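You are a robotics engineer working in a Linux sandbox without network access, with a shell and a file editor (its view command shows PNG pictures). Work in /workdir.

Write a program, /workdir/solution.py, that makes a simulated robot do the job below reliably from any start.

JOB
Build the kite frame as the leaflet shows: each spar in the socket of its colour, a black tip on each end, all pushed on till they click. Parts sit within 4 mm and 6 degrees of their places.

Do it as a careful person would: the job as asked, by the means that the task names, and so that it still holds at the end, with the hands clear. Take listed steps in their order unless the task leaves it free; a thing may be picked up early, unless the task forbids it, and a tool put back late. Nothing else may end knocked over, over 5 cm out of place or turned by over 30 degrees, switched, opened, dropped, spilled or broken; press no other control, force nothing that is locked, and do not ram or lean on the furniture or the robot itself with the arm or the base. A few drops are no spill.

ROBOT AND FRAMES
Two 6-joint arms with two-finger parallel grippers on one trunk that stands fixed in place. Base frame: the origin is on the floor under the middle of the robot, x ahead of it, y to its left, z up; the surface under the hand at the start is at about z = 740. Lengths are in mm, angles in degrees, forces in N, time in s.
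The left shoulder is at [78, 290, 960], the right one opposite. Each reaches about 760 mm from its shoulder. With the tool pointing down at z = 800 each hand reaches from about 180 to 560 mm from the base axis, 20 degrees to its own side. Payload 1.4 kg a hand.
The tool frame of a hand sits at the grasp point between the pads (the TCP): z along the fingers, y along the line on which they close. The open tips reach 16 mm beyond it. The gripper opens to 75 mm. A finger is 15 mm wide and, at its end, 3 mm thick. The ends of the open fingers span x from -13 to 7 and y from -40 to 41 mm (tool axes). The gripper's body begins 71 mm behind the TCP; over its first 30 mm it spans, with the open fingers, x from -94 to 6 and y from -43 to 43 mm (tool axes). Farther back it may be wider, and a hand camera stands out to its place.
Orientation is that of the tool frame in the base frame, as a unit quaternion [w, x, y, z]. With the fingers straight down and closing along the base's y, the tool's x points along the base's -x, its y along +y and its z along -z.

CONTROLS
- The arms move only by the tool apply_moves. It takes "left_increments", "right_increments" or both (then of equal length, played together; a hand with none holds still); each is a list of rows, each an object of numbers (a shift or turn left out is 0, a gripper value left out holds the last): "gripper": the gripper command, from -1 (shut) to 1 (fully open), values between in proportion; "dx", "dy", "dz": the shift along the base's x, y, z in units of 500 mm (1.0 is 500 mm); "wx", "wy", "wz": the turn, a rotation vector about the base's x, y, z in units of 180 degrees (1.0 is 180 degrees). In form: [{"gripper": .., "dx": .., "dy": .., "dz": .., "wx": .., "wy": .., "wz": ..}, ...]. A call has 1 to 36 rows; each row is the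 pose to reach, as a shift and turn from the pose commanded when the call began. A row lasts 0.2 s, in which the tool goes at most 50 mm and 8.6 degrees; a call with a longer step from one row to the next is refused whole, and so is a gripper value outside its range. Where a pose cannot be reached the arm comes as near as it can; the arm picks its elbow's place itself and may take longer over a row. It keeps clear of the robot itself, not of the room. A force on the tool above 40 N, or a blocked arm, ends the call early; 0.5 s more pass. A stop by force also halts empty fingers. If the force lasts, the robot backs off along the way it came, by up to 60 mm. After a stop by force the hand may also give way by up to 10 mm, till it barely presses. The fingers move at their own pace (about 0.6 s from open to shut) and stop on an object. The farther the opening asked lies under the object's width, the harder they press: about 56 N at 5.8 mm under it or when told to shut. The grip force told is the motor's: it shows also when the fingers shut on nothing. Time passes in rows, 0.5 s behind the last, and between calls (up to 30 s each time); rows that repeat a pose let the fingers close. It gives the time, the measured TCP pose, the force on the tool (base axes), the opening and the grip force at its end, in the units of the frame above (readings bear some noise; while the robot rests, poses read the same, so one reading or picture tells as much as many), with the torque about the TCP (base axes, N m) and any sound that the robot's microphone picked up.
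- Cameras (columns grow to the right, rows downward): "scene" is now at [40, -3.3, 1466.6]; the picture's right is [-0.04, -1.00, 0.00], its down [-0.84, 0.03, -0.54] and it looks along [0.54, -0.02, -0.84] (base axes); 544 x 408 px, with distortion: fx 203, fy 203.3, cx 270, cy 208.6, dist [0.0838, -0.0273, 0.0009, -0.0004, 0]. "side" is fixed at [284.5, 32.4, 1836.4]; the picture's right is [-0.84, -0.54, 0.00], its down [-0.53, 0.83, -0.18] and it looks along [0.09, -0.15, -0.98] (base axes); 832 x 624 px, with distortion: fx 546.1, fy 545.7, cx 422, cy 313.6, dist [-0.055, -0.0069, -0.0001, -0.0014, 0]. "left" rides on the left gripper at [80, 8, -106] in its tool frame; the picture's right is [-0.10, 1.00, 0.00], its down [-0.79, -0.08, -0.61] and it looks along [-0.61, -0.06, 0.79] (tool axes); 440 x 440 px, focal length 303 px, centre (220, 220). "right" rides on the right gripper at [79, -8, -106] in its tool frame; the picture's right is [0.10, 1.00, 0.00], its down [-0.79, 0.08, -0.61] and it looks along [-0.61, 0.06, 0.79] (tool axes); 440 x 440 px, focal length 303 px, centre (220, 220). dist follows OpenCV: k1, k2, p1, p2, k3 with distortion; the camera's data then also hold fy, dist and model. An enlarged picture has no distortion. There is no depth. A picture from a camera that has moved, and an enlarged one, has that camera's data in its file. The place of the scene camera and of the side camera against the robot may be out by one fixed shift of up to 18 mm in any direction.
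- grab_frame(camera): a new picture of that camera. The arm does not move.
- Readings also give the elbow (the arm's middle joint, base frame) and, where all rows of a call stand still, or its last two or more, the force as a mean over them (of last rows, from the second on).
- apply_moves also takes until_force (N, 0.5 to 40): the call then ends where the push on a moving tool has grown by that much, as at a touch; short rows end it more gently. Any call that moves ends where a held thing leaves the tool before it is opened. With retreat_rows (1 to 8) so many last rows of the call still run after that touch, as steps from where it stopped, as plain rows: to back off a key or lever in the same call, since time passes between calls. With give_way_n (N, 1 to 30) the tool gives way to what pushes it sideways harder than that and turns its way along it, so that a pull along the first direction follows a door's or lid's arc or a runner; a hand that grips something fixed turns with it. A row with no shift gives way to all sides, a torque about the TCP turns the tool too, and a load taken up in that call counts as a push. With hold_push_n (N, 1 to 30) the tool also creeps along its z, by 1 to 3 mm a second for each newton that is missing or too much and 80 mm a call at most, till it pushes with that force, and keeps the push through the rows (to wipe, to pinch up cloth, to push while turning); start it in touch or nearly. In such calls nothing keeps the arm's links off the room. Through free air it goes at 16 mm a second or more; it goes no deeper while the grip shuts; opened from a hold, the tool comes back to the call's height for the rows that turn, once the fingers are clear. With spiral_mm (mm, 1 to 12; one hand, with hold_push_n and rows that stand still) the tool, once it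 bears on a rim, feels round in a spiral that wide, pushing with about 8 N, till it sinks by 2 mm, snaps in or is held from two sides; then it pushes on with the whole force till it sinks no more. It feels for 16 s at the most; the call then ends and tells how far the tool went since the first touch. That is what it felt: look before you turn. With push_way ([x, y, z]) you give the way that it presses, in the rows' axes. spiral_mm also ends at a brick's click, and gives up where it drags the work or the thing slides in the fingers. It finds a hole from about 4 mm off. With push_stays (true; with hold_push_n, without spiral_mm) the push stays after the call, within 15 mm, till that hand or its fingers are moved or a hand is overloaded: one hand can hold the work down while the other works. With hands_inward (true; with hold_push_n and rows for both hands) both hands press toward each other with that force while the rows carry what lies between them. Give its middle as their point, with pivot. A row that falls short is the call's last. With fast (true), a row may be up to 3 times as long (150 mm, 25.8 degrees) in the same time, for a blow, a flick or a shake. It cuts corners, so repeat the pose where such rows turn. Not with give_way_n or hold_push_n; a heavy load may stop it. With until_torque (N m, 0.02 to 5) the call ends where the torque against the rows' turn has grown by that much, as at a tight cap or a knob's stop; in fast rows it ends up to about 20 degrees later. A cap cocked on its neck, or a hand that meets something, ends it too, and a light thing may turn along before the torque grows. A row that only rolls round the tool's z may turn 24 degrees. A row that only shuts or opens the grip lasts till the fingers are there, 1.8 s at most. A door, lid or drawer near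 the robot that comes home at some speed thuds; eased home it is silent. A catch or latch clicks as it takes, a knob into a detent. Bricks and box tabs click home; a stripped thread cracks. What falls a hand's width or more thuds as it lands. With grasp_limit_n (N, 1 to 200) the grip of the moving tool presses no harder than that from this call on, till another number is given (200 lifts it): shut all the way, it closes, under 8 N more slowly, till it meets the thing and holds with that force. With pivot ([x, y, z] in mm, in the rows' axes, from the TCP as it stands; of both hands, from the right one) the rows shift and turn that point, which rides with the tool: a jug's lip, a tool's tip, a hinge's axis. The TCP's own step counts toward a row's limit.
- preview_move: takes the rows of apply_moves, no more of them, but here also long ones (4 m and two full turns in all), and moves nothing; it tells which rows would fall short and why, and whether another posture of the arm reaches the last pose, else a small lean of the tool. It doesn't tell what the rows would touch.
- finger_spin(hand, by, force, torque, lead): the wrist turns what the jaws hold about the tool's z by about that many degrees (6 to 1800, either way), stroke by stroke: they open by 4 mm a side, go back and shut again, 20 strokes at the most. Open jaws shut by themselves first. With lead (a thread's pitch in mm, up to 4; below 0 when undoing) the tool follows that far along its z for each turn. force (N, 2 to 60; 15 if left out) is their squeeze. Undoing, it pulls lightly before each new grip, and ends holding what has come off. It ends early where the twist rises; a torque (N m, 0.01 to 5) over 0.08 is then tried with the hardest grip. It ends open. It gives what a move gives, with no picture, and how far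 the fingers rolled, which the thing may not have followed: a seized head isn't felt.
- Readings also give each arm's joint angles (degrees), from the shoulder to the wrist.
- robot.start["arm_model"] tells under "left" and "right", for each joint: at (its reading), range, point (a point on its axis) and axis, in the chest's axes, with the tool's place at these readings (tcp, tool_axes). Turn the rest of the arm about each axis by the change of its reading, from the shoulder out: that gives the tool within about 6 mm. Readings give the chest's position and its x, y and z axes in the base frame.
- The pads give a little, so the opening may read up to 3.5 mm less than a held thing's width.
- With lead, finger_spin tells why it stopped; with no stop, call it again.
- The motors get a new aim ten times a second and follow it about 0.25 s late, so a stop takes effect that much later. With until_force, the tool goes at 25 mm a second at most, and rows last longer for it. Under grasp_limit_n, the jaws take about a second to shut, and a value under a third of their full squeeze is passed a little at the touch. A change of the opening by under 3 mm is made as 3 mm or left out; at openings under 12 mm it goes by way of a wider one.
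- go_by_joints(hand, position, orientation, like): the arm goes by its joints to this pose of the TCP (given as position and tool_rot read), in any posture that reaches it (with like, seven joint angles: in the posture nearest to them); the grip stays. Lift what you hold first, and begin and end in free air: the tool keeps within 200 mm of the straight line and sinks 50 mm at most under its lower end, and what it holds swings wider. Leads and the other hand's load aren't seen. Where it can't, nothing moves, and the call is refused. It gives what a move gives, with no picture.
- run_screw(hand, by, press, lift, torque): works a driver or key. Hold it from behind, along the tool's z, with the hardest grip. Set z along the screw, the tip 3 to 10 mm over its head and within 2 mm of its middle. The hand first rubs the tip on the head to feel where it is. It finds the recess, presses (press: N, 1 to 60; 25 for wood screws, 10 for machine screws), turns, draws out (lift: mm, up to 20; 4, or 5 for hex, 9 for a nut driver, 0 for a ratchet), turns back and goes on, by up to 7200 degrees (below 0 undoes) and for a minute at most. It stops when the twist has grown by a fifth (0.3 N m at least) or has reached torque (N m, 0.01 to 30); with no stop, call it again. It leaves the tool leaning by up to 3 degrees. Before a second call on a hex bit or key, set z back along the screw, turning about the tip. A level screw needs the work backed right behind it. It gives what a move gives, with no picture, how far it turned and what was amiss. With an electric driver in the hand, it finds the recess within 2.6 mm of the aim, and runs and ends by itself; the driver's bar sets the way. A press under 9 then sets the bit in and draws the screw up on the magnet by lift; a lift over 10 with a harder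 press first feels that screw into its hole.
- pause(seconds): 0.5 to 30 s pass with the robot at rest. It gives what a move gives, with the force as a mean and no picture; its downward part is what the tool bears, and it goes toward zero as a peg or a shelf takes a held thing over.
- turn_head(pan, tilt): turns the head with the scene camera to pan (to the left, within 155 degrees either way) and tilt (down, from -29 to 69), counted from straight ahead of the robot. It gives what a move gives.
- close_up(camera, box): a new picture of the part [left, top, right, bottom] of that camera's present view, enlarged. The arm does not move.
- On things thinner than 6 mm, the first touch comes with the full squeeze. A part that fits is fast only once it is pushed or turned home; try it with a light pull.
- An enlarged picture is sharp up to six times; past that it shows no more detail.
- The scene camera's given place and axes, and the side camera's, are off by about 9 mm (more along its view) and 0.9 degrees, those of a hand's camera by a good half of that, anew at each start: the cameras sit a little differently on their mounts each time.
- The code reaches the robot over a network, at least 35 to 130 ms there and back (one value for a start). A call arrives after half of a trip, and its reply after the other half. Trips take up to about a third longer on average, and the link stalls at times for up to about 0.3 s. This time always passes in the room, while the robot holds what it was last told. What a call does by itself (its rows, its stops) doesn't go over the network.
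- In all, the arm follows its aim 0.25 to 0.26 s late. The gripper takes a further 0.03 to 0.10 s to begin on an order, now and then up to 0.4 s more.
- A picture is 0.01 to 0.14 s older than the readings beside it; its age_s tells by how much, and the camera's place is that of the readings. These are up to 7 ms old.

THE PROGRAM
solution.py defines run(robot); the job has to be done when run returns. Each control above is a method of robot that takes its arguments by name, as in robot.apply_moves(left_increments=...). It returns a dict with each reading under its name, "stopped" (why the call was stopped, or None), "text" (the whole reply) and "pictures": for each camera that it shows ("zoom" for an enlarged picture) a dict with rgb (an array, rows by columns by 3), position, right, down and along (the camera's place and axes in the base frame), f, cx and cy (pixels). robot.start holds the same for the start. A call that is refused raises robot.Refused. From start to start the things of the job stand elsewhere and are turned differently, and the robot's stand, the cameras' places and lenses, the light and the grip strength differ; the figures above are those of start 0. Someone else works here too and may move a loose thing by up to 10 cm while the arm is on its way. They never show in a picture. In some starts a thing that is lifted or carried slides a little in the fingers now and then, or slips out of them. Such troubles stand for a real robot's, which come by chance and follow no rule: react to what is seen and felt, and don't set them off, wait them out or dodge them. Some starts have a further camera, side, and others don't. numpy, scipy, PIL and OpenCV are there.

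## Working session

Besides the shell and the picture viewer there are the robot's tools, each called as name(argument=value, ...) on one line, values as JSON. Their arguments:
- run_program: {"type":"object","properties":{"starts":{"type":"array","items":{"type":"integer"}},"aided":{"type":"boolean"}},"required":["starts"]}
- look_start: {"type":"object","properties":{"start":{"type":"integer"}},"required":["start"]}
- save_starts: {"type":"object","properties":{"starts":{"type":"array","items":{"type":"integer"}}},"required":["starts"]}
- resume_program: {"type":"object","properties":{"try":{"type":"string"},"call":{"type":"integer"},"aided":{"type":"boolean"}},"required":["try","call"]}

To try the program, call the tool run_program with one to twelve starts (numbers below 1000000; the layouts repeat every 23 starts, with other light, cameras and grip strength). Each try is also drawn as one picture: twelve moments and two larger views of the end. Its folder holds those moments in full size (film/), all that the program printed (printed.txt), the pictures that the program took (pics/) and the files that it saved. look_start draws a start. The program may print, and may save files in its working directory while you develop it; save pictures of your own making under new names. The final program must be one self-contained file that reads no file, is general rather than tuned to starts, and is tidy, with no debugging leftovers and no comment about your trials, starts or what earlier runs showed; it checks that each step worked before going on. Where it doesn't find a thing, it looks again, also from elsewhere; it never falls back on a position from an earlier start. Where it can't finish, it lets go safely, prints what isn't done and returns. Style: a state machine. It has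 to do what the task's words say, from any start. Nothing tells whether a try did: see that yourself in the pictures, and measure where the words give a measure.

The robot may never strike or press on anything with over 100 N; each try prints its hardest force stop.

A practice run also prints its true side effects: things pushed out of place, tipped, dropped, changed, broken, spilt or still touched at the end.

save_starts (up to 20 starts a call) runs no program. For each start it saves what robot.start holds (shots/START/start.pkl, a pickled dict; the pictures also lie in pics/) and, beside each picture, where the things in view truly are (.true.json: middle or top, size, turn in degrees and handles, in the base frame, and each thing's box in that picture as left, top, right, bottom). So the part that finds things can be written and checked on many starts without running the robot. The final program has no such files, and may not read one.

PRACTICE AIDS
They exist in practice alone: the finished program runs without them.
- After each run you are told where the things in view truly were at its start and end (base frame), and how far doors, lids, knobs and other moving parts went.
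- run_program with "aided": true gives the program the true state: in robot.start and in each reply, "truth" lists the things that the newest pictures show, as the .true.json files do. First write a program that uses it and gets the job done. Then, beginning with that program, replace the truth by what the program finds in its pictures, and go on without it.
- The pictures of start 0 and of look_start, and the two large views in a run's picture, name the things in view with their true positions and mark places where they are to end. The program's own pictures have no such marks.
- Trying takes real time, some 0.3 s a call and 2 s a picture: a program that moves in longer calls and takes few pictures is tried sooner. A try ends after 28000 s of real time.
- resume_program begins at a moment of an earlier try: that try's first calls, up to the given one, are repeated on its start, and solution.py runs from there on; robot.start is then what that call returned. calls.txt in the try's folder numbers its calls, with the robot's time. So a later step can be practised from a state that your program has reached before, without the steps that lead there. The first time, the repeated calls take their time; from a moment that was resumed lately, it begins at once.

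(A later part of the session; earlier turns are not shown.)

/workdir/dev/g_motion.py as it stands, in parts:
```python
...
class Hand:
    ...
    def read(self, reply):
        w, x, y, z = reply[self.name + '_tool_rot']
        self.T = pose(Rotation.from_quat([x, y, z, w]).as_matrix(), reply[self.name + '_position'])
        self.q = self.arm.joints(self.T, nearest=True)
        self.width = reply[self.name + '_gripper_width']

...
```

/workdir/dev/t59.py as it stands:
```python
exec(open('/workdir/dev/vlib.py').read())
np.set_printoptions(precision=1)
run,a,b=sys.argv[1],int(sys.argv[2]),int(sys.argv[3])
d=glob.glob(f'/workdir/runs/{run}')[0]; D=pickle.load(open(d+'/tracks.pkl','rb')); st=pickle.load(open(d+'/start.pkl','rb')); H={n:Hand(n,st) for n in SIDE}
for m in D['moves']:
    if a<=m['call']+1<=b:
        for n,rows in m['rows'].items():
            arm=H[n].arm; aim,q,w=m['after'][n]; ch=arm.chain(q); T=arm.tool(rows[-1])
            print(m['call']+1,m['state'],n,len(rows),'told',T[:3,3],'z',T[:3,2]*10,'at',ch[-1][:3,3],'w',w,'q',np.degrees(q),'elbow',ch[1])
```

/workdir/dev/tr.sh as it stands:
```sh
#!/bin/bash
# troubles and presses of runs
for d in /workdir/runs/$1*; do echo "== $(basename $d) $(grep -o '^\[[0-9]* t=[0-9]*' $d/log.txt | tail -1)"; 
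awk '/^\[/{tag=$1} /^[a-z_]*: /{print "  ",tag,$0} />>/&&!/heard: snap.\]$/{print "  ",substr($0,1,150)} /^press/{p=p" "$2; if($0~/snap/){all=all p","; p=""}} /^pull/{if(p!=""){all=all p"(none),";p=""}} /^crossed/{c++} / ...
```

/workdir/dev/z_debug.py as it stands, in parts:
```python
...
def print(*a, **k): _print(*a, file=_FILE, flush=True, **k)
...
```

run_program(starts=[134,143,136,144,145,146,147,148,149,150,151,152])

```text
start 134: the program ran to its end; ended at 1098 s after 579 calls; force stops 0; side effects: none; picture: runs/034_start134/film.png
truly, at the start (base frame, mm): centre cross middle [495.0, 170.0, 757.0], turned 162.0 degrees; yellow spar middle [662.0, -8.0, 759.0], turned -57.0 degrees; spar tip middle [528.0, 429.0, 761.0], turned -23.0 degrees; blue spar middle [651.0, 25.0, 759.0], turned -57.0 degrees; spar tip middle [485.0, -151.0, 761.0], turned 6.0 degrees; red spar middle [632.0, 54.0, 759.0], turned -57.0 degrees; spar tip middle [569.0, 412.0, 761.0], turned -23.0 degrees; green spar middle [688.0, -32.0, 759.0], turned -57.0 degrees; spar tip middle [529.0, -147.0, 761.0], turned 6.0 degrees; tip board middle [547.0, 420.0, 748.0], turned -113.0 degrees; tip board middle [506.0, -150.0, 748.0], turned -84.0 degrees
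truly, at the end (base frame, mm): centre cross middle [428.0, 254.0, 757.0], turned 20.0 degrees; yellow spar middle [358.0, 229.0, 748.0], turned -70.0 degrees; spar tip middle [670.0, 344.0, 747.0], turned -70.0 degrees; blue spar middle [556.0, 302.0, 748.0], turned 110.0 degrees; spar tip middle [366.0, 422.0, 748.0], turned -160.0 degrees; red spar middle [394.0, 345.0, 748.0], turned -160.0 degrees; spar tip middle [303.0, 208.0, 748.0], turned 110.0 degrees; green spar middle [461.0, 164.0, 748.0], turned -160.0 degrees; spar tip middle [489.0, 87.0, 748.0], turned -160.0 degrees; tip board middle [548.0, 424.0, 748.0], turned -113.0 degrees; tip board middle [506.0, -151.0, 748.0], turned -84.0 degrees
7 recoveries; The kite frame is built.

start 143: the program ran to its end; ended at 816 s after 423 calls; force stops 0; side effects: none; picture: runs/034_start143/film.png
truly, at the start (base frame, mm): centre cross middle [423.0, 20.0, 757.0], turned -149.0 degrees; yellow spar middle [475.0, -197.0, 759.0], turned -68.0 degrees; spar tip middle [440.0, 366.0, 761.0], turned -31.0 degrees; blue spar middle [471.0, -162.0, 759.0], turned -68.0 degrees; spar tip middle [446.0, -396.0, 761.0], turned 3.0 degrees; red spar middle [458.0, -131.0, 759.0], turned -68.0 degrees; spar tip middle [477.0, 343.0, 761.0], turned -31.0 degrees; green spar middle [497.0, -225.0, 759.0], turned -68.0 degrees; spar tip middle [490.0, -393.0, 761.0], turned 3.0 degrees; tip board middle [468.0, -396.0, 748.0], turned -87.0 degrees; tip board middle [457.0, 354.0, 748.0], turned -121.0 degrees; spar rest middle [468.0, -181.0, 750.0], turned -68.0 degrees
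truly, at the end (base frame, mm): centre cross middle [443.0, 137.0, 757.0], turned 44.0 degrees; yellow spar middle [389.0, 86.0, 748.0], turned -47.0 degrees; spar tip middle [630.0, 314.0, 747.0], turned -46.0 degrees; blue spar middle [542.0, 231.0, 748.0], turned 134.0 degrees; spar tip middle [566.0, 7.0, 748.0], turned -136.0 degrees; red spar middle [377.0, 207.0, 748.0], turned -136.0 degrees; spar tip middle [347.0, 45.0, 748.0], turned 134.0 degrees; green spar middle [510.0, 67.0, 748.0], turned -137.0 degrees; spar tip middle [321.0, 266.0, 748.0], turned 44.0 degrees; tip board middle [456.0, 354.0, 748.0], turned -122.0 degrees; tip board middle [468.0, -399.0, 748.0], turned -86.0 degrees; spar rest middle [469.0, -181.0, 750.0], turned -68.0 degrees
0 recoveries; The kite frame is built.

start 136: the program ran to its end; ended at 840 s after 428 calls; force stops 0; side effects: none; picture: runs/034_start136/film.png
truly, at the start (base frame, mm): centre cross middle [464.0, 189.0, 757.0], turned -97.0 degrees; yellow spar middle [514.0, -116.0, 759.0], turned -57.0 degrees; spar tip middle [641.0, 338.0, 761.0], turned 36.0 degrees; blue spar middle [503.0, -83.0, 759.0], turned -57.0 degrees; spar tip middle [579.0, -328.0, 761.0], turned 10.0 degrees; red spar middle [484.0, -54.0, 759.0], turned -57.0 degrees; spar tip middle [677.0, 363.0, 761.0], turned 36.0 degrees; green spar middle [540.0, -140.0, 759.0], turned -57.0 degrees; spar tip middle [623.0, -320.0, 761.0], turned 10.0 degrees; tip board middle [600.0, -325.0, 748.0], turned -80.0 degrees; tip board middle [659.0, 349.0, 748.0], turned -54.0 degrees; spar rest middle [504.0, -101.0, 750.0], turned -57.0 degrees
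truly, at the end (base frame, mm): centre cross middle [406.0, 217.0, 757.0], turned -17.0 degrees; yellow spar middle [335.0, 239.0, 748.0], turned -107.0 degrees; spar tip middle [278.0, 256.0, 748.0], turned 73.0 degrees; blue spar middle [536.0, 177.0, 748.0], turned 73.0 degrees; spar tip middle [354.0, 47.0, 748.0], turned 163.0 degrees; red spar middle [434.0, 310.0, 748.0], turned 163.0 degrees; spar tip middle [653.0, 142.0, 747.0], turned -107.0 degrees; green spar middle [377.0, 125.0, 748.0], turned 163.0 degrees; spar tip middle [457.0, 388.0, 748.0], turned -17.0 degrees; tip board middle [599.0, -325.0, 748.0], turned -80.0 degrees; spar rest middle [504.0, -102.0, 750.0], turned -57.0 degrees
0 recoveries; The kite frame is built.

start 144: the program ran to its end; ended at 886 s after 464 calls; force stops 0; side effects: none; picture: runs/034_start144/film.png
truly, at the start (base frame, mm): centre cross middle [476.0, -104.0, 757.0], turned -157.0 degrees; yellow spar middle [455.0, -287.0, 759.0], turned -92.0 degrees; spar tip middle [620.0, 283.0, 761.0], turned -33.0 degrees; blue spar middle [465.0, -253.0, 759.0], turned -92.0 degrees; spar tip middle [524.0, -421.0, 761.0], turned -34.0 degrees; red spar middle [466.0, -219.0, 759.0], turned -92.0 degrees; spar tip middle [657.0, 260.0, 761.0], turned -33.0 degrees; green spar middle [463.0, -321.0, 759.0], turned -92.0 degrees; spar tip middle [560.0, -446.0, 761.0], turned -34.0 degrees; tip board middle [540.0, -434.0, 748.0], turned -124.0 degrees; spar rest middle [455.0, -269.0, 750.0], turned -92.0 degrees
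truly, at the end (base frame, mm): centre cross middle [446.0, 195.0, 757.0], turned -14.0 degrees; yellow spar middle [374.0, 213.0, 748.0], turned -104.0 degrees; spar tip middle [317.0, 228.0, 748.0], turned 76.0 degrees; blue spar middle [578.0, 162.0, 748.0], turned 76.0 degrees; spar tip middle [489.0, 368.0, 748.0], turned -14.0 degrees; red spar middle [469.0, 289.0, 748.0], turned 166.0 degrees; spar tip middle [696.0, 132.0, 747.0], turned -104.0 degrees; green spar middle [422.0, 102.0, 748.0], turned 166.0 degrees; spar tip middle [402.0, 22.0, 748.0], turned 166.0 degrees; spar rest middle [455.0, -281.0, 750.0], turned -91.0 degrees; tip board middle [537.0, -435.0, 748.0], turned -123.0 degrees
0 recoveries; The kite frame is built.

start 145: the program ran to its end; ended at 808 s after 429 calls; force stops 0; side effects: none; picture: runs/034_start145/film.png
truly, at the start (base frame, mm): centre cross middle [514.0, 402.0, 757.0], turned 2.0 degrees; yellow spar middle [611.0, -284.0, 759.0], turned -103.0 degrees; spar tip middle [450.0, 275.0, 761.0], turned -16.0 degrees; blue spar middle [627.0, -253.0, 759.0], turned -103.0 degrees; spar tip middle [472.0, -426.0, 761.0], turned 34.0 degrees; red spar middle [635.0, -220.0, 759.0], turned -103.0 degrees; spar tip middle [493.0, 263.0, 761.0], turned -16.0 degrees; green spar middle [612.0, -319.0, 759.0], turned -103.0 degrees; spar tip middle [508.0, -401.0, 761.0], turned 34.0 degrees; tip board middle [470.0, 268.0, 748.0], turned -105.0 degrees; tip board middle [490.0, -415.0, 748.0], turned -55.0 degrees; spar rest middle [615.0, -267.0, 750.0], turned -103.0 degrees
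truly, at the end (base frame, mm): centre cross middle [402.0, 63.0, 757.0], turned 14.0 degrees; yellow spar middle [330.0, 44.0, 748.0], turned -76.0 degrees; spar tip middle [652.0, 126.0, 747.0], turned -76.0 degrees; blue spar middle [534.0, 96.0, 748.0], turned 105.0 degrees; spar tip middle [446.0, -110.0, 748.0], turned -166.0 degrees; red spar middle [378.0, 156.0, 748.0], turned -166.0 degrees; spar tip middle [273.0, 30.0, 748.0], turned 104.0 degrees; green spar middle [425.0, -31.0, 748.0], turned -166.0 degrees; spar tip middle [358.0, 235.0, 748.0], turned 14.0 degrees; tip board middle [488.0, -413.0, 748.0], turned -56.0 degrees; tip board middle [469.0, 268.0, 748.0], turned -105.0 degrees; spar rest middle [614.0, -267.0, 750.0], turned -103.0 degrees
0 recoveries; The kite frame is built.

start 146: the program ran to its end; ended at 925 s after 469 calls; force stops 0; side effects: none; picture: runs/034_start146/film.png
truly, at the start (base frame, mm): centre cross middle [464.0, 402.0, 757.0], turned -155.0 degrees; yellow spar middle [505.0, -33.0, 759.0], turned -59.0 degrees; spar tip middle [570.0, 460.0, 761.0], turned 0.0 degrees; blue spar middle [495.0, 1.0, 759.0], turned -59.0 degrees; spar tip middle [374.0, -262.0, 761.0], turned -2.0 degrees; red spar middle [478.0, 30.0, 759.0], turned -59.0 degrees; spar tip middle [614.0, 460.0, 761.0], turned 0.0 degrees; green spar middle [530.0, -57.0, 759.0], turned -59.0 degrees; spar tip middle [418.0, -264.0, 761.0], turned -2.0 degrees; tip board middle [395.0, -264.0, 748.0], turned -92.0 degrees; tip board middle [591.0, 459.0, 748.0], turned -89.0 degrees
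truly, at the end (base frame, mm): centre cross middle [445.0, 299.0, 757.0], turned 92.0 degrees; yellow spar middle [447.0, 225.0, 748.0], turned 2.0 degrees; spar tip middle [436.0, 557.0, 747.0], turned 2.0 degrees; blue spar middle [440.0, 436.0, 748.0], turned -178.0 degrees; spar tip middle [623.0, 305.0, 748.0], turned -88.0 degrees; red spar middle [348.0, 296.0, 748.0], turned -88.0 degrees; spar tip middle [449.0, 166.0, 748.0], turned -178.0 degrees; green spar middle [541.0, 302.0, 748.0], turned -88.0 degrees; spar tip middle [267.0, 293.0, 748.0], turned 92.0 degrees; tip board middle [395.0, -263.0, 748.0], turned -92.0 degrees; tip board middle [589.0, 458.0, 748.0], turned -89.0 degrees
2 recoveries; The kite frame is built.

start 147: the program ran to its end; ended at 828 s after 438 calls; force stops 0; side effects: none; picture: runs/034_start147/film.png
truly, at the start (base frame, mm): centre cross middle [519.0, 279.0, 757.0], turned 26.0 degrees; yellow spar middle [597.0, -261.0, 759.0], turned -91.0 degrees; spar tip middle [627.0, 279.0, 761.0], turned -4.0 degrees; blue spar middle [606.0, -228.0, 759.0], turned -91.0 degrees; spar tip middle [603.0, -387.0, 761.0], turned 32.0 degrees; red spar middle [607.0, -194.0, 759.0], turned -91.0 degrees; spar tip middle [671.0, 277.0, 761.0], turned -4.0 degrees; green spar middle [605.0, -296.0, 759.0], turned -91.0 degrees; spar tip middle [640.0, -363.0, 761.0], turned 32.0 degrees; tip board middle [648.0, 277.0, 748.0], turned -93.0 degrees; tip board middle [621.0, -376.0, 748.0], turned -58.0 degrees
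truly, at the end (base frame, mm): centre cross middle [463.0, 278.0, 757.0], turned 28.0 degrees; yellow spar middle [397.0, 243.0, 748.0], turned -62.0 degrees; spar tip middle [690.0, 400.0, 747.0], turned -61.0 degrees; blue spar middle [583.0, 342.0, 748.0], turned 119.0 degrees; spar tip middle [378.0, 435.0, 748.0], turned 28.0 degrees; red spar middle [417.0, 363.0, 748.0], turned -152.0 degrees; spar tip middle [345.0, 215.0, 748.0], turned 118.0 degrees; green spar middle [509.0, 192.0, 748.0], turned -152.0 degrees; spar tip middle [547.0, 121.0, 748.0], turned -152.0 degrees; tip board middle [622.0, -377.0, 748.0], turned -58.0 degrees; spar rest middle [597.0, -254.0, 750.0], turned -90.0 degrees
0 recoveries; The kite frame is built.

start 148: the program ran to its end; ended at 927 s after 500 calls; force stops 0; side effects: none; picture: runs/034_start148/film.png
truly, at the start (base frame, mm): centre cross middle [575.0, 227.0, 757.0], turned 154.0 degrees; yellow spar middle [565.0, -273.0, 759.0], turned -80.0 degrees; spar tip middle [446.0, 203.0, 761.0], turned 8.0 degrees; blue spar middle [569.0, -238.0, 759.0], turned -80.0 degrees; spar tip middle [482.0, -410.0, 761.0], turned 14.0 degrees; red spar middle [563.0, -204.0, 759.0], turned -80.0 degrees; spar tip middle [489.0, 209.0, 761.0], turned 8.0 degrees; green spar middle [580.0, -305.0, 759.0], turned -80.0 degrees; spar tip middle [525.0, -399.0, 761.0], turned 14.0 degrees; tip board middle [467.0, 205.0, 748.0], turned -82.0 degrees; tip board middle [503.0, -405.0, 748.0], turned -75.0 degrees; spar rest middle [562.0, -256.0, 750.0], turned -80.0 degrees
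truly, at the end (base frame, mm): centre cross middle [500.0, 340.0, 757.0], turned -61.0 degrees; yellow spar middle [464.0, 405.0, 748.0], turned -150.0 degrees; spar tip middle [428.0, -15.0, 747.0], turned 28.0 degrees; blue spar middle [371.0, 92.0, 746.0], turned -152.0 degrees; spar tip middle [482.0, -410.0, 761.0], turned 14.0 degrees; red spar middle [585.0, 387.0, 748.0], turned 119.0 degrees; spar tip middle [436.0, 457.0, 748.0], turned 29.0 degrees; green spar middle [416.0, 294.0, 748.0], turned 119.0 degrees; spar tip middle [525.0, -399.0, 761.0], turned 14.0 degrees; tip board middle [503.0, -405.0, 748.0], turned -75.0 degrees; tip board middle [467.0, 204.0, 748.0], turned -82.0 degrees; spar rest middle [563.0, -260.0, 750.0], turned -80.0 degrees
7 recoveries; Not done: tip of the blue spar, tip of the green spar, tip of the red spar

start 149: the program ran to its end; ended at 872 s after 455 calls; force stops 0; side effects: kf cross is still touched; kf nose is still touched; kf tip3 is still touched; picture: runs/034_start149/film.png
truly, at the start (base frame, mm): centre cross middle [502.0, 298.0, 757.0], turned 21.0 degrees; yellow spar middle [547.0, -195.0, 759.0], turned -94.0 degrees; spar tip middle [508.0, 403.0, 761.0], turned -20.0 degrees; blue spar middle [558.0, -162.0, 759.0], turned -94.0 degrees; spar tip middle [504.0, -389.0, 761.0], turned -32.0 degrees; red spar middle [560.0, -128.0, 759.0], turned -94.0 degrees; spar tip middle [550.0, 388.0, 761.0], turned -20.0 degrees; green spar middle [553.0, -230.0, 759.0], turned -94.0 degrees; spar tip middle [542.0, -413.0, 761.0], turned -32.0 degrees; tip board middle [522.0, -401.0, 748.0], turned -122.0 degrees; tip board middle [528.0, 395.0, 748.0], turned -110.0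 degrees; spar rest middle [548.0, -178.0, 750.0], turned -94.0 degrees
truly, at the end (base frame, mm): centre cross middle [182.0, 28.0, 861.0], turned -76.0 degrees; yellow spar middle [164.0, 81.0, 810.0], turned -157.0 degrees; spar tip middle [158.0, 126.0, 771.0], turned -23.0 degrees; blue spar middle [202.0, -84.0, 938.0], turned -129.0 degrees; spar tip middle [69.0, 91.0, 984.0], turned 88.0 degrees; red spar middle [486.0, -109.0, 756.0], turned -79.0 degrees; spar tip middle [227.0, -179.0, 1009.0], turned 104.0 degrees; green spar middle [117.0, 60.0, 926.0], turned -154.0 degrees; spar tip middle [361.0, -454.0, 910.0], turned -158.0 degrees; tip board middle [522.0, -400.0, 748.0], turned -122.0 degrees; spar rest middle [548.0, -176.0, 750.0], turned -94.0 degrees
7 recoveries; Not done: tip of the red spar, a joint that has popped out or not been heard to click

start 150: the program ran to its end; ended at 954 s after 483 calls; force stops 0; side effects: none; picture: runs/034_start150/film.png
truly, at the start (base frame, mm): centre cross middle [418.0, 244.0, 757.0], turned 115.0 degrees; yellow spar middle [590.0, -248.0, 759.0], turned -62.0 degrees; spar tip middle [596.0, 167.0, 761.0], turned 30.0 degrees; blue spar middle [582.0, -214.0, 759.0], turned -62.0 degrees; spar tip middle [472.0, -455.0, 761.0], turned 34.0 degrees; red spar middle [566.0, -184.0, 759.0], turned -62.0 degrees; spar tip middle [634.0, 189.0, 761.0], turned 30.0 degrees; green spar middle [614.0, -274.0, 759.0], turned -62.0 degrees; spar tip middle [508.0, -430.0, 761.0], turned 34.0 degrees; tip board middle [490.0, -444.0, 748.0], turned -56.0 degrees
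truly, at the end (base frame, mm): centre cross middle [407.0, 160.0, 757.0], turned -34.0 degrees; yellow spar middle [346.0, 201.0, 748.0], turned -124.0 degrees; spar tip middle [622.0, 17.0, 747.0], turned -124.0 degrees; blue spar middle [521.0, 84.0, 748.0], turned 57.0 degrees; spar tip middle [309.0, 11.0, 748.0], turned 146.0 degrees; red spar middle [461.0, 240.0, 748.0], turned 146.0 degrees; spar tip middle [296.0, 234.0, 748.0], turned 56.0 degrees; green spar middle [354.0, 79.0, 748.0], turned 146.0 degrees; spar tip middle [506.0, 308.0, 748.0], turned -34.0 degrees; tip board middle [489.0, -444.0, 748.0], turned -57.0 degrees; spar rest middle [582.0, -234.0, 750.0], turned -61.0 degrees
3 recoveries; The kite frame is built.

start 151: the program ran to its end; ended at 1044 s after 586 calls; force stops 0; side effects: none; picture: runs/034_start151/film.png
truly, at the start (base frame, mm): centre cross middle [442.0, -51.0, 757.0], turned -32.0 degrees; yellow spar middle [448.0, -256.0, 759.0], turned -96.0 degrees; spar tip middle [405.0, 397.0, 761.0], turned -19.0 degrees; blue spar middle [460.0, -223.0, 759.0], turned -96.0 degrees; spar tip middle [635.0, -331.0, 761.0], turned -24.0 degrees; red spar middle [463.0, -190.0, 759.0], turned -96.0 degrees; spar tip middle [446.0, 383.0, 761.0], turned -19.0 degrees; green spar middle [453.0, -291.0, 759.0], turned -96.0 degrees; spar tip middle [675.0, -349.0, 761.0], turned -24.0 degrees; tip board middle [424.0, 389.0, 748.0], turned -108.0 degrees; spar rest middle [449.0, -239.0, 750.0], turned -96.0 degrees
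truly, at the end (base frame, mm): centre cross middle [381.0, 156.0, 757.0], turned 44.0 degrees; yellow spar middle [328.0, 104.0, 748.0], turned 134.0 degrees; spar tip middle [285.0, 64.0, 748.0], turned 134.0 degrees; blue spar middle [480.0, 251.0, 748.0], turned 134.0 degrees; spar tip middle [505.0, 28.0, 748.0], turned -136.0 degrees; red spar middle [314.0, 226.0, 748.0], turned -136.0 degrees; spar tip middle [567.0, 335.0, 747.0], turned -46.0 degrees; green spar middle [448.0, 86.0, 748.0], turned -136.0 degrees; spar tip middle [257.0, 284.0, 748.0], turned 44.0 degrees; tip board middle [424.0, 388.0, 748.0], turned -108.0 degrees; spar rest middle [449.0, -241.0, 750.0], turned -96.0 degrees
4 recoveries; The kite frame is built.

start 152: the program ran to its end; ended at 1125 s after 594 calls; force stops 0; side effects: none; picture: runs/034_start152/film.png
truly, at the start (base frame, mm): centre cross middle [467.0, 402.0, 757.0], turned 172.0 degrees; yellow spar middle [525.0, -57.0, 759.0], turned -112.0 degrees; spar tip middle [634.0, 410.0, 761.0], turned -19.0 degrees; blue spar middle [546.0, -28.0, 759.0], turned -112.0 degrees; spar tip middle [511.0, -267.0, 761.0], turned -18.0 degrees; red spar middle [558.0, 3.0, 759.0], turned -112.0 degrees; spar tip middle [676.0, 395.0, 761.0], turned -19.0 degrees; green spar middle [520.0, -91.0, 759.0], turned -112.0 degrees; spar tip middle [553.0, -281.0, 761.0], turned -18.0 degrees; tip board middle [531.0, -275.0, 748.0], turned -108.0 degrees
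truly, at the end (base frame, mm): centre cross middle [444.0, 376.0, 757.0], turned -41.0 degrees; yellow spar middle [389.0, 425.0, 748.0], turned -131.0 degrees; spar tip middle [562.0, 510.0, 748.0], turned -41.0 degrees; blue spar middle [547.0, 286.0, 748.0], turned 49.0 degrees; spar tip middle [639.0, 206.0, 747.0], turned -131.0 degrees; red spar middle [508.0, 449.0, 748.0], turned 139.0 degrees; spar tip middle [344.0, 464.0, 748.0], turned 49.0 degrees; green spar middle [381.0, 304.0, 748.0], turned 139.0 degrees; spar tip middle [327.0, 242.0, 748.0], turned 139.0 degrees; tip board middle [531.0, -274.0, 748.0], turned -108.0 degrees; tip board middle [653.0, 402.0, 748.0], turned -109.0 degrees
6 recoveries; The kite frame is built.
```

```bash
cd /workdir/dev; sed -i 's|/^press/{p=p|/^press /{p=p|' tr.sh; ./tr.sh 034 | grep -v "hardest press" | cut -c1-130 | grep -v "kite frame"; for s in 148 149; do echo == $s; awk '/\] release/{k++} k>='$([ $s = 148 ] && echo 5 || echo 7) /workdir/runs/034*$s/log.txt | grep -E "^(crossed|in |seen|   level|back|[a-z]*: )|>>|release" | cut -c1-110 | sed 's/  */ /g' | head -40 | awk '{printf "%s | ", $0} END{print ""}'; done
```

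```text
== 034_start134 [578 t=1096
   [101 pick: the fingers stopped at 0.0 mm on the cross
      >> 163 stopped in row 8 (right hand): the arm was blocked; the commanded pose is now the measured one ['heard: snap', 'stopp
   [220 pick: the fingers stopped at 14.1 mm on the green
      >> 309 stopped in row 8 (left hand): the arm was blocked; the commanded pose is now the measured one ['heard: snap', 'stoppe
      >> 311 stopped in row 2 (left hand): the held thing left the tool; the commanded pose is now the measured one ['heard: thud'
   [310 release: a move was cut short: stopped in row 2 (left hand): the held thing left the tool; the commanded pose is now the m
      >> 350 stopped in row 9 (right hand): the arm was blocked; the commanded pose is now the measured one ['heard: snap', 'stopp
      >> 384 stopped in row 9 (right hand): the arm was blocked; the commanded pose is now the measured one ['heard: snap', 'stopp
      >> 404 stopped in row 6 (right hand): the held thing left the tool; the commanded pose is now the measured one ['stopped in 
   [401 lay: a move was cut short: stopped in row 6 (right hand): the held thing left the tool; the commanded pose is now the meas
   [405 inspect: the tip is not where it was seen
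   [432 pick: the tip does not lie as expected
      >> 492 stopped in row 9 (right hand): the arm was blocked; the commanded pose is now the measured one ['heard: snap', 'stopp
   [536 align: the seat is not seen
   presses:  19, 19, 19, 19, 23, 23, 23, 23, crossings 11 close_ins 35
== 034_start136 [427 t=838
   presses:  19, 19, 19, 19, 23, 23, 23, 23, crossings 8 close_ins 23
== 034_start143 [422 t=813
      >> 261 stopped in row 8 (left hand): the arm was blocked; the commanded pose is now the measured one ['heard: snap', 'stoppe
      >> 288 stopped in row 9 (right hand): the arm was blocked; the commanded pose is now the measured one ['heard: snap', 'stopp
      >> 318 stopped in row 9 (right hand): the arm was blocked; the commanded pose is now the measured one ['heard: snap', 'stopp
   presses:  19, 19, 19, 19, 23, 23, 23, 23, crossings 9 close_ins 22
== 034_start144 [463 t=883
      >> 350 stopped in row 9 (right hand): the arm was blocked; the commanded pose is now the measured one ['heard: snap', 'stopp
   presses:  19, 19, 19, 19, 23, 23, 23, 23, crossings 8 close_ins 24
== 034_start145 [428 t=805
      >> 288 stopped in row 9 (right hand): the arm was blocked; the commanded pose is now the measured one ['heard: snap', 'stopp
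      >> 324 stopped in row 9 (right hand): the arm was blocked; the commanded pose is now the measured one ['heard: snap', 'stopp
   presses:  19, 19, 19, 19, 23, 23, 23, 23, crossings 8 close_ins 24
== 034_start146 [468 t=922
   [44 pick: a pose is out of reach
   [96 pick: a pose is out of reach
      >> 318 stopped in row 9 (right hand): the arm was blocked; the commanded pose is now the measured one ['heard: snap', 'stopp
      >> 351 stopped in row 9 (right hand): the arm was blocked; the commanded pose is now the measured one ['heard: snap, pop', '
      >> 407 stopped in row 9 (right hand): the arm was blocked; the commanded pose is now the measured one ['heard: snap', 'stopp
   presses:  19, 19, 19, 19, 23, 23, 23, 23, crossings 9 close_ins 25
== 034_start147 [437 t=825
      >> 116 stopped in row 8 (right hand): the arm was blocked; the commanded pose is now the measured one ['heard: snap', 'stopp
      >> 274 stopped in row 8 (left hand): the arm was blocked; the commanded pose is now the measured one ['heard: snap', 'stoppe
      >> 333 stopped in row 9 (right hand): the arm was blocked; the commanded pose is now the measured one ['heard: snap', 'stopp
   presses:  19, 19, 19, 19, 23, 23, 23, 23, crossings 9 close_ins 30
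== 034_start148 [499 t=924
      >> 128 stopped in row 8 (right hand): the arm was blocked; the commanded pose is now the measured one ['heard: snap', 'stopp
      >> 273 stopped in row 8 (left hand): the arm was blocked; the commanded pose is now the measured one ['heard: snap', 'stoppe
      >> 316 stopped in row 9 (right hand): the arm was blocked; the commanded pose is now the measured one ['heard: pop', 'stoppe
      >> 319 stopped in row 9 (right hand): the arm was blocked; the commanded pose is now the measured one ['heard: snap, snap', 
      >> 353 stopped in row 9 (right hand): the arm was blocked; the commanded pose is now the measured one ['heard: snap, pop', '
   [352 press: the part has not clicked
   [361 present: the tip does not sit right in the fingers
      >> 364 None ['heard: thud']
   [387 align: the part has shifted in the fingers
   [399 align: the part does not settle in line
      >> 419 None ['the right upper arm leant on something, up to 7 N']
      >> 423 None ['the right upper arm leant on something, up to 6 N']
   [419 present: the part has shifted in the fingers
   [435 align: the part does not settle in line
   [462 align: the part does not settle in line
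      >> 486 None ['the right upper arm leant on something, up to 6 N']
   Not done: tip of the blue spar, tip of the green spar, tip of the red spar
   presses:  19, 19, 19, 19, 23 23, crossings 8 close_ins 51
== 034_start149 [452 t=870
      >> 116 stopped in row 8 (right hand): the arm was blocked; the commanded pose is now the measured one ['heard: snap', 'stopp
      >> 259 stopped in row 8 (left hand): the arm was blocked; the commanded pose is now the measured one ['heard: snap', 'stoppe
      >> 425 None ['heard: pop']
   [421 press: row 1 steps farther than a row can; nothing moved
      >> 430 None ["left hand out of reach, approached as far as the arm can: row 5 (row 5: the arm would meet the robot's body; s
   [425 recover: a move was cut short: out of reach
      >> 432 None ['heard: pop']
      >> 433 None ["left hand out of reach, approached as far as the arm can: row 1 (row 1: the arm would meet the robot's body; s
   [430 recover: a move was cut short: out of reach
      >> 436 None ["left hand out of reach, approached as far as the arm can: row 1 (row 1: the arm would meet the robot's body; s
   [433 recover: a move was cut short: out of reach
      >> 439 None ["left hand out of reach, approached as far as the arm can: row 1 (row 1: the arm would meet the robot's body; s
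   [436 recover: a move was cut short: out of reach
      >> 442 None ["left hand out of reach, approached as far as the arm can: row 1 (row 1: the arm would meet the robot's body; s
   [439 recover: a move was cut short: out of reach
      >> 445 None ["left hand out of reach, approached as far as the arm can: row 1 (row 1: the arm would meet the robot's body; s
   [442 recover: a move was cut short: out of reach
      >> 448 None ["left hand out of reach, approached as far as the arm can: row 1 (row 1: the arm would meet the robot's body; s
      >> 449 None ["left hand out of reach, approached as far as the arm can: row 3 (row 3: the arm would meet the robot's body; s
   Not done: tip of the red spar, a joint that has popped out or not been heard to click
   presses:  19, 19, 19, 19, 23, 23, 23, crossings 8 close_ins 25
== 034_start150 [482 t=951
   [78 pick: the fingers stopped at 0.0 mm on the cross
   [89 pick: the fingers stopped at 0.0 mm on the cross
      >> 152 stopped in row 8 (right hand): the arm was blocked; the commanded pose is now the measured one ['heard: snap', 'stopp
      >> 266 None ["right hand out of reach, approached as far as the arm can: row 5 (row 5: the arm can't take that pose from thi
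   [263 pick: a move was cut short: out of reach
      >> 307 stopped in row 8 (left hand): the arm was blocked; the commanded pose is now the measured one ['heard: snap', 'stoppe
   presses:  19, 19, 19, 19, 23, 23, 23, 23, crossings 9 close_ins 28
== 034_start151 [585 t=1042
   [63 pick: the cross does not lie as expected
      >> 143 stopped in row 8 (right hand): the arm was blocked; the commanded pose is now the measured one ['heard: snap', 'stopp
      >> 194 stopped in row 8 (right hand): the arm was blocked; the commanded pose is now the measured one ['heard: snap', 'stopp
      >> 303 stopped in row 8 (right hand): the arm was blocked; the commanded pose is now the measured one ['heard: snap', 'stopp
      >> 347 stopped in row 9 (right hand): the arm was blocked; the commanded pose is now the measured one ['heard: snap', 'stopp
      >> 387 stopped in row 9 (right hand): the arm was blocked; the commanded pose is now the measured one ['heard: snap', 'stopp
   [391 inspect: the tip is not where it was seen
   [414 inspect: the tip is not where it was seen
   [436 inspect: the tip is not where it was seen
      >> 519 stopped in row 9 (right hand): the arm was blocked; the commanded pose is now the measured one ['heard: snap', 'stopp
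   presses:  19, 19, 19, 19, 23, 23, 23, 23, crossings 12 close_ins 37
== 034_start152 [593 t=1123
   [114 pick: a pose is out of reach
      >> 205 stopped in row 8 (left hand): the arm was blocked; the commanded pose is now the measured one ['heard: snap', 'stoppe
      >> 282 stopped in row 8 (left hand): the arm was blocked; the commanded pose is now the measured one ['heard: snap', 'stoppe
      >> 287 stopped in row 14 (left hand): the held thing left the tool; the commanded pose is now the measured one ['heard: thud
   [286 pick: a move was cut short: stopped in row 14 (left hand): the held thing left the tool; the commanded pose is now the mea
      >> 348 stopped in row 9 (right hand): the arm was blocked; the commanded pose is now the measured one ['heard: snap, pop', '
   [347 press: the part has not clicked
      >> 357 stopped in row 8 (right hand): the held thing left the tool; the commanded pose is now the measured one ['heard: pop,
   [350 recover: a move was cut short: stopped in row 8 (right hand): the held thing left the tool; the commanded pose is now the 
      >> 419 None ['heard: snap, snap']
      >> 468 stopped in row 9 (left hand): the arm was blocked; the commanded pose is now the measured one ['heard: snap', 'stoppe
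   [472 inspect: the tip is not where it was seen
   [496 inspect: the tip is not where it was seen
   presses:  19, 19, 19, 19, 23, 23 23, 23, 23 26, crossings 13 close_ins 33
== 148
[320 t=609] release  | crossed [-3.2 1.1 0.1] | in [-13. 0.4 1.4] | seen [-12.7 0.4 0.2] |  >> 353 stopped in row 9 (right hand): the arm was blocked; the commanded pose is now the measured one ['hea |  level 23 [-15.3 1.6 8.5] [ 3.3 -0.7]  |  level 0 [-13.1 3.2 -11.9] [-0.4 4.2]  | press: the part has not clicked | back [ -0.7 4. -16.3] | back [ 18.7 1.8 -22.3] | present: the tip does not sit right in the fingers |  >> 364 None ['heard: thud'] | align: the part has shifted in the fingers | align: the part does not settle in line |  >> 419 None ['the right upper arm leant on something, up to 7 N'] |  >> 423 None ['the right upper arm leant on something, up to 6 N'] | present: the part has shifted in the fingers | align: the part does not settle in line | align: the part does not settle in line |  >> 486 None ['the right upper arm leant on something, up to 6 N'] | 
== 149
[373 t=737] release  | crossed [-9.8 -0.2 0. ] | in [-10.9 -0.6 0.2] | seen [-10.8 -0.2 -0.8] |  level 23 [-24.3 -0.7 -5.5] [-1.6 0.8]  |  level 0 [-11.4 -0.3 -2.8] [ 0.5 -0.6]  |  level 26 [-26.2 0.2 -6.6] [-4.7 1.4]  |  >> 425 None ['heard: pop'] |  level 0 [ 126.4 -215.5 132.7] [ 50.4 -12.7]  | press: row 1 steps farther than a row can; nothing moved |  >> 430 None ["left hand out of reach, approached as far as the arm can: row 5 (row 5: the arm would meet th | recover: a move was cut short: out of reach |  >> 432 None ['heard: pop'] |  >> 433 None ["left hand out of reach, approached as far as the arm can: row 1 (row 1: the arm would meet th | recover: a move was cut short: out of reach |  >> 436 None ["left hand out of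 reach, approached as far as the arm can: row 1 (row 1: the arm would meet th | recover: a move was cut short: out of reach |  >> 439 None ["left hand out of reach, approached as far as the arm can: row 1 (row 1: the arm would meet th | recover: a move was cut short: out of reach |  >> 442 None ["left hand out of reach, approached as far as the arm can: row 1 (row 1: the arm would meet th | recover: a move was cut short: out of reach |  >> 445 None ["left hand out of reach, approached as far as the arm can: row 1 (row 1: the arm would meet th | recover: a move was cut short: out of reach |  >> 448 None ["left hand out of reach, approached as far as the arm can: row 1 (row 1: the arm would meet th |  >> 449 None ["left hand out of reach, approached as far as the arm can: row 3 (row 3: the arm would meet th | 
```

```bash
cd /workdir/dev; grep -A8 "^\[421" /workdir/runs/034*149/log.txt | cut -c1-260; python3 t59.py '034*149' 421 426 | cut -c1-170; python3 - <<'E'
import re,glob,numpy as np,collections
np.set_printoptions(precision=1,suppress=True,linewidth=200); S=collections.defaultdict(list)
for d in sorted(glob.glob('/workdir/runs/034*')):
    k=0; L=open(d+'/log.txt').read().split('\n')
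    for i,l in enumerate(L):
        if '] release' in l: k+=1
        if l.startswith('seen'): seen=np.array(re.search(r'\[([^\]]*)\]',l).group(1).split(),float)
        if re.match(r'   level (19|23)',l):
            f=lambda l:np.concatenate([np.array(x.split(),float) for x in re.findall(r'\[([^\]]*)\]',l)])-[*seen,0,0]
            S[k,'blocked' in L[i-1]].append(np.concatenate([f(l),f(next(x for x in L[i+1:] if 'level 0' in x))]))
for k in sorted(S): print(k,len(S[k]),np.median(S[k],0),np.std(S[k],0))
E
```

```text
[421 t=830] press   
   level 23 [-24.3  -0.7  -5.5] [-1.6  0.8] 
   level 0 [-11.4  -0.3  -2.8] [ 0.5 -0.6] 
press 23 [-11.4  -0.3  -2.8] 
   level 26 [-26.2   0.2  -6.6] [-4.7  1.4] 
   >> 425 None ['heard: pop']
   level 0 [ 126.4 -215.5  132.7] [ 50.4 -12.7] 
press 26 [ 126.4 -215.5  132.7] 
press: row 1 steps farther than a row can; nothing moved
422 press left 9 told [ 409.4  -48.9 1003.3] z [-2.3 -8.9 -3.8] at [316.3 -11.8 956.3] w 7.0 q [-31.8  23.7  93.5  58.5  63.7  85.4] elbow [ 167.3  233.3 1201.7]
422 press right 9 told [352.1 -70.7 972.3] z [-2.1  8.3 -5.2] at [ 444.8 -119.   943.1] w 12.7 q [  7.1  27.1  93.3  40.9 -43.6  33.9] elbow [ 199.1 -283.  1195.1]
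423 press left 9 told [306.1 -12.  961.1] z [-4.7 -7.8 -4.2] at [310.4 -11.9 957.5] w 7.0 q [-32.2  23.4  93.8  59.2  64.   84.7] elbow [ 165.8  233.2 1202.3]
423 press right 9 told [ 450.2 -114.3  947.8] z [ 1.7  7.2 -6.7] at [ 450.6 -123.   941.6] w 12.7 q [  6.6  27.1  93.3  39.8 -42.9  34.2] elbow [ 199.6 -284.1 1194.9]
424 press left 10 told [ 421.9  -52.9 1013.8] z [-2.  -9.1 -3.7] at [316.7 -11.7 955.4] w 7.0 q [-31.9  23.6  93.7  58.   63.4  85. ] elbow [ 166.7  233.5 1202. ]
424 press right 10 told [348.  -66.9 984.2] z [-2.8  8.4 -4.6] at [ 444.3 -117.8  940.4] w 12.7 q [  7.1  30.4  88.9  46.3 -44.9  31.1] elbow [ 212.7 -281.2 1187.6]
425 press left 10 told [306.1 -12.  961.1] z [-4.7 -7.8 -4.2] at [206.5  29.2 901.7] w 7.0 q [-34.9  31.2 104.9  74.2  68.1  81.5] elbow [ 188.7  210.  1185.8]
425 press right 10 told [ 450.9 -114.4  947.4] z [ 1.1  7.4 -6.6] at [ 545.4 -163.3  909.2] w 12.7 q [  3.8  31.4  94.2  14.4 -31.8  27.2] elbow [ 217.4 -289.9 1185.3]
426 press left 1 told [202.   30.7 907.8] z [-6.9 -6.6 -3. ] at [206.5  29.2 901.7] w 7.0 q [-34.9  31.2 104.9  74.2  68.1  81.5] elbow [ 188.7  210.  1185.8]
426 press right 1 told [ 553.5 -161.7  916.7] z [ 5.4  5.5 -6.3] at [ 545.4 -163.3  909.2] w 12.7 q [  3.8  31.4  94.2  14.4 -31.8  27.2] elbow [ 217.4 -289.9 1185.3]
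426 recover right 2 told [ 450.9 -114.4  947.4] z [ 1.1  7.4 -6.6] at [ 545.9 -163.4  909.1] w 12.7 q [  3.7  31.5  94.3  14.1 -31.8  27.3] elbow [ 217.5 -289.9 1185.2]
(0, False) 6 [-12.9  -5.8   1.4  -1.6   0.8  -0.6   0.7  -0.1   0.3  -0.1] [1.2 1.  1.3 0.4 0.3 0.4 0.6 0.4 0.4 0.2]
(0, True) 6 [-1.8 -1.3  0.2  0.9 -0.9 -2.1 -0.3  0.6  0.2  0.2] [0.3 0.5 0.3 0.4 0.3 0.4 0.5 0.4 0.3 0.2]
(1, False) 10 [-13.4  -4.   -1.6  -1.1   1.4  -0.8   0.3  -0.3   0.5   0.2] [1.5 1.1 1.9 0.3 0.4 0.9 0.3 0.3 0.3 0.2]
(1, True) 2 [-2.5 -0.  -1.2  1.5 -0.3 -1.  -1.  -0.2  1.1  0.7] [1.1 0.5 0.3 0.2 0.2 0.2 0.2 0.2 0.2 0.5]
(2, False) 12 [-13.8  -3.6   1.   -1.6   0.4  -1.    0.4  -0.3   0.3   0.1] [1.1 0.9 1.7 0.2 0.4 1.1 0.5 0.4 0.3 0.2]
(3, False) 4 [-16.6  -2.1  -1.8  -1.6   1.6  -2.5  -0.1  -0.3  -0.2   0.1] [1.2 1.7 1.6 0.2 0.1 0.8 0.5 0.4 0.4 0.3]
(3, True) 8 [-2.5 -0.6 -1.3  1.4 -0.7 -0.8 -1.5 -1.4  0.6  0.4] [0.9 0.4 0.6 0.3 0.3 1.  1.1 0.7 0.4 0.2]
(4, False) 6 [-16.3  -1.6   0.7  -1.5   1.   -1.    0.8   0.    0.6  -0.2] [1.2 0.5 0.7 0.6 0.7 0.4 0.6 0.7 0.3 0.5]
(4, True) 7 [-1.9 -0.3  1.5  2.3 -1.6 -2.3  1.4 -0.2  0.2  0.8] [1.1 0.9 1.8 0.8 0.9 1.  2.  0.6 0.7 1. ]
(5, False) 4 [-17.2  -1.6  -3.   -1.3   1.   -1.5   0.1   0.3   0.9   0.4] [2.8 4.2 2.6 0.5 0.6 2.9 3.2 2.4 0.7 0.5]
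(5, True) 9 [-2.1 -0.2  2.8  3.4 -1.3  0.6 -0.7 -1.1  0.1  0.8] [1.1 0.6 3.2 0.6 0.8 1.5 1.5 3.8 0.6 1.2]
(6, False) 7 [-15.5  -2.2  -4.   -1.    0.4  -0.6   0.2  -1.2   1.2   0. ] [0.9 1.2 0.9 0.1 0.5 0.6 0.7 1.3 0.3 0.5]
(6, True) 4 [-2.   0.3  0.6  2.5 -1.6 -0.7 -2.1 -3.2 -0.6  1.2] [3.2 0.7 1.2 0.9 0.2 2.9 0.8 1.8 1.2 0.3]
(7, False) 11 [-14.9   3.5  -4.1  -1.3   0.8  -1.5   0.6  -1.    0.8  -0.9] [0.9 2.4 1.5 0.4 0.4 0.6 1.  0.7 0.3 0.3]
```

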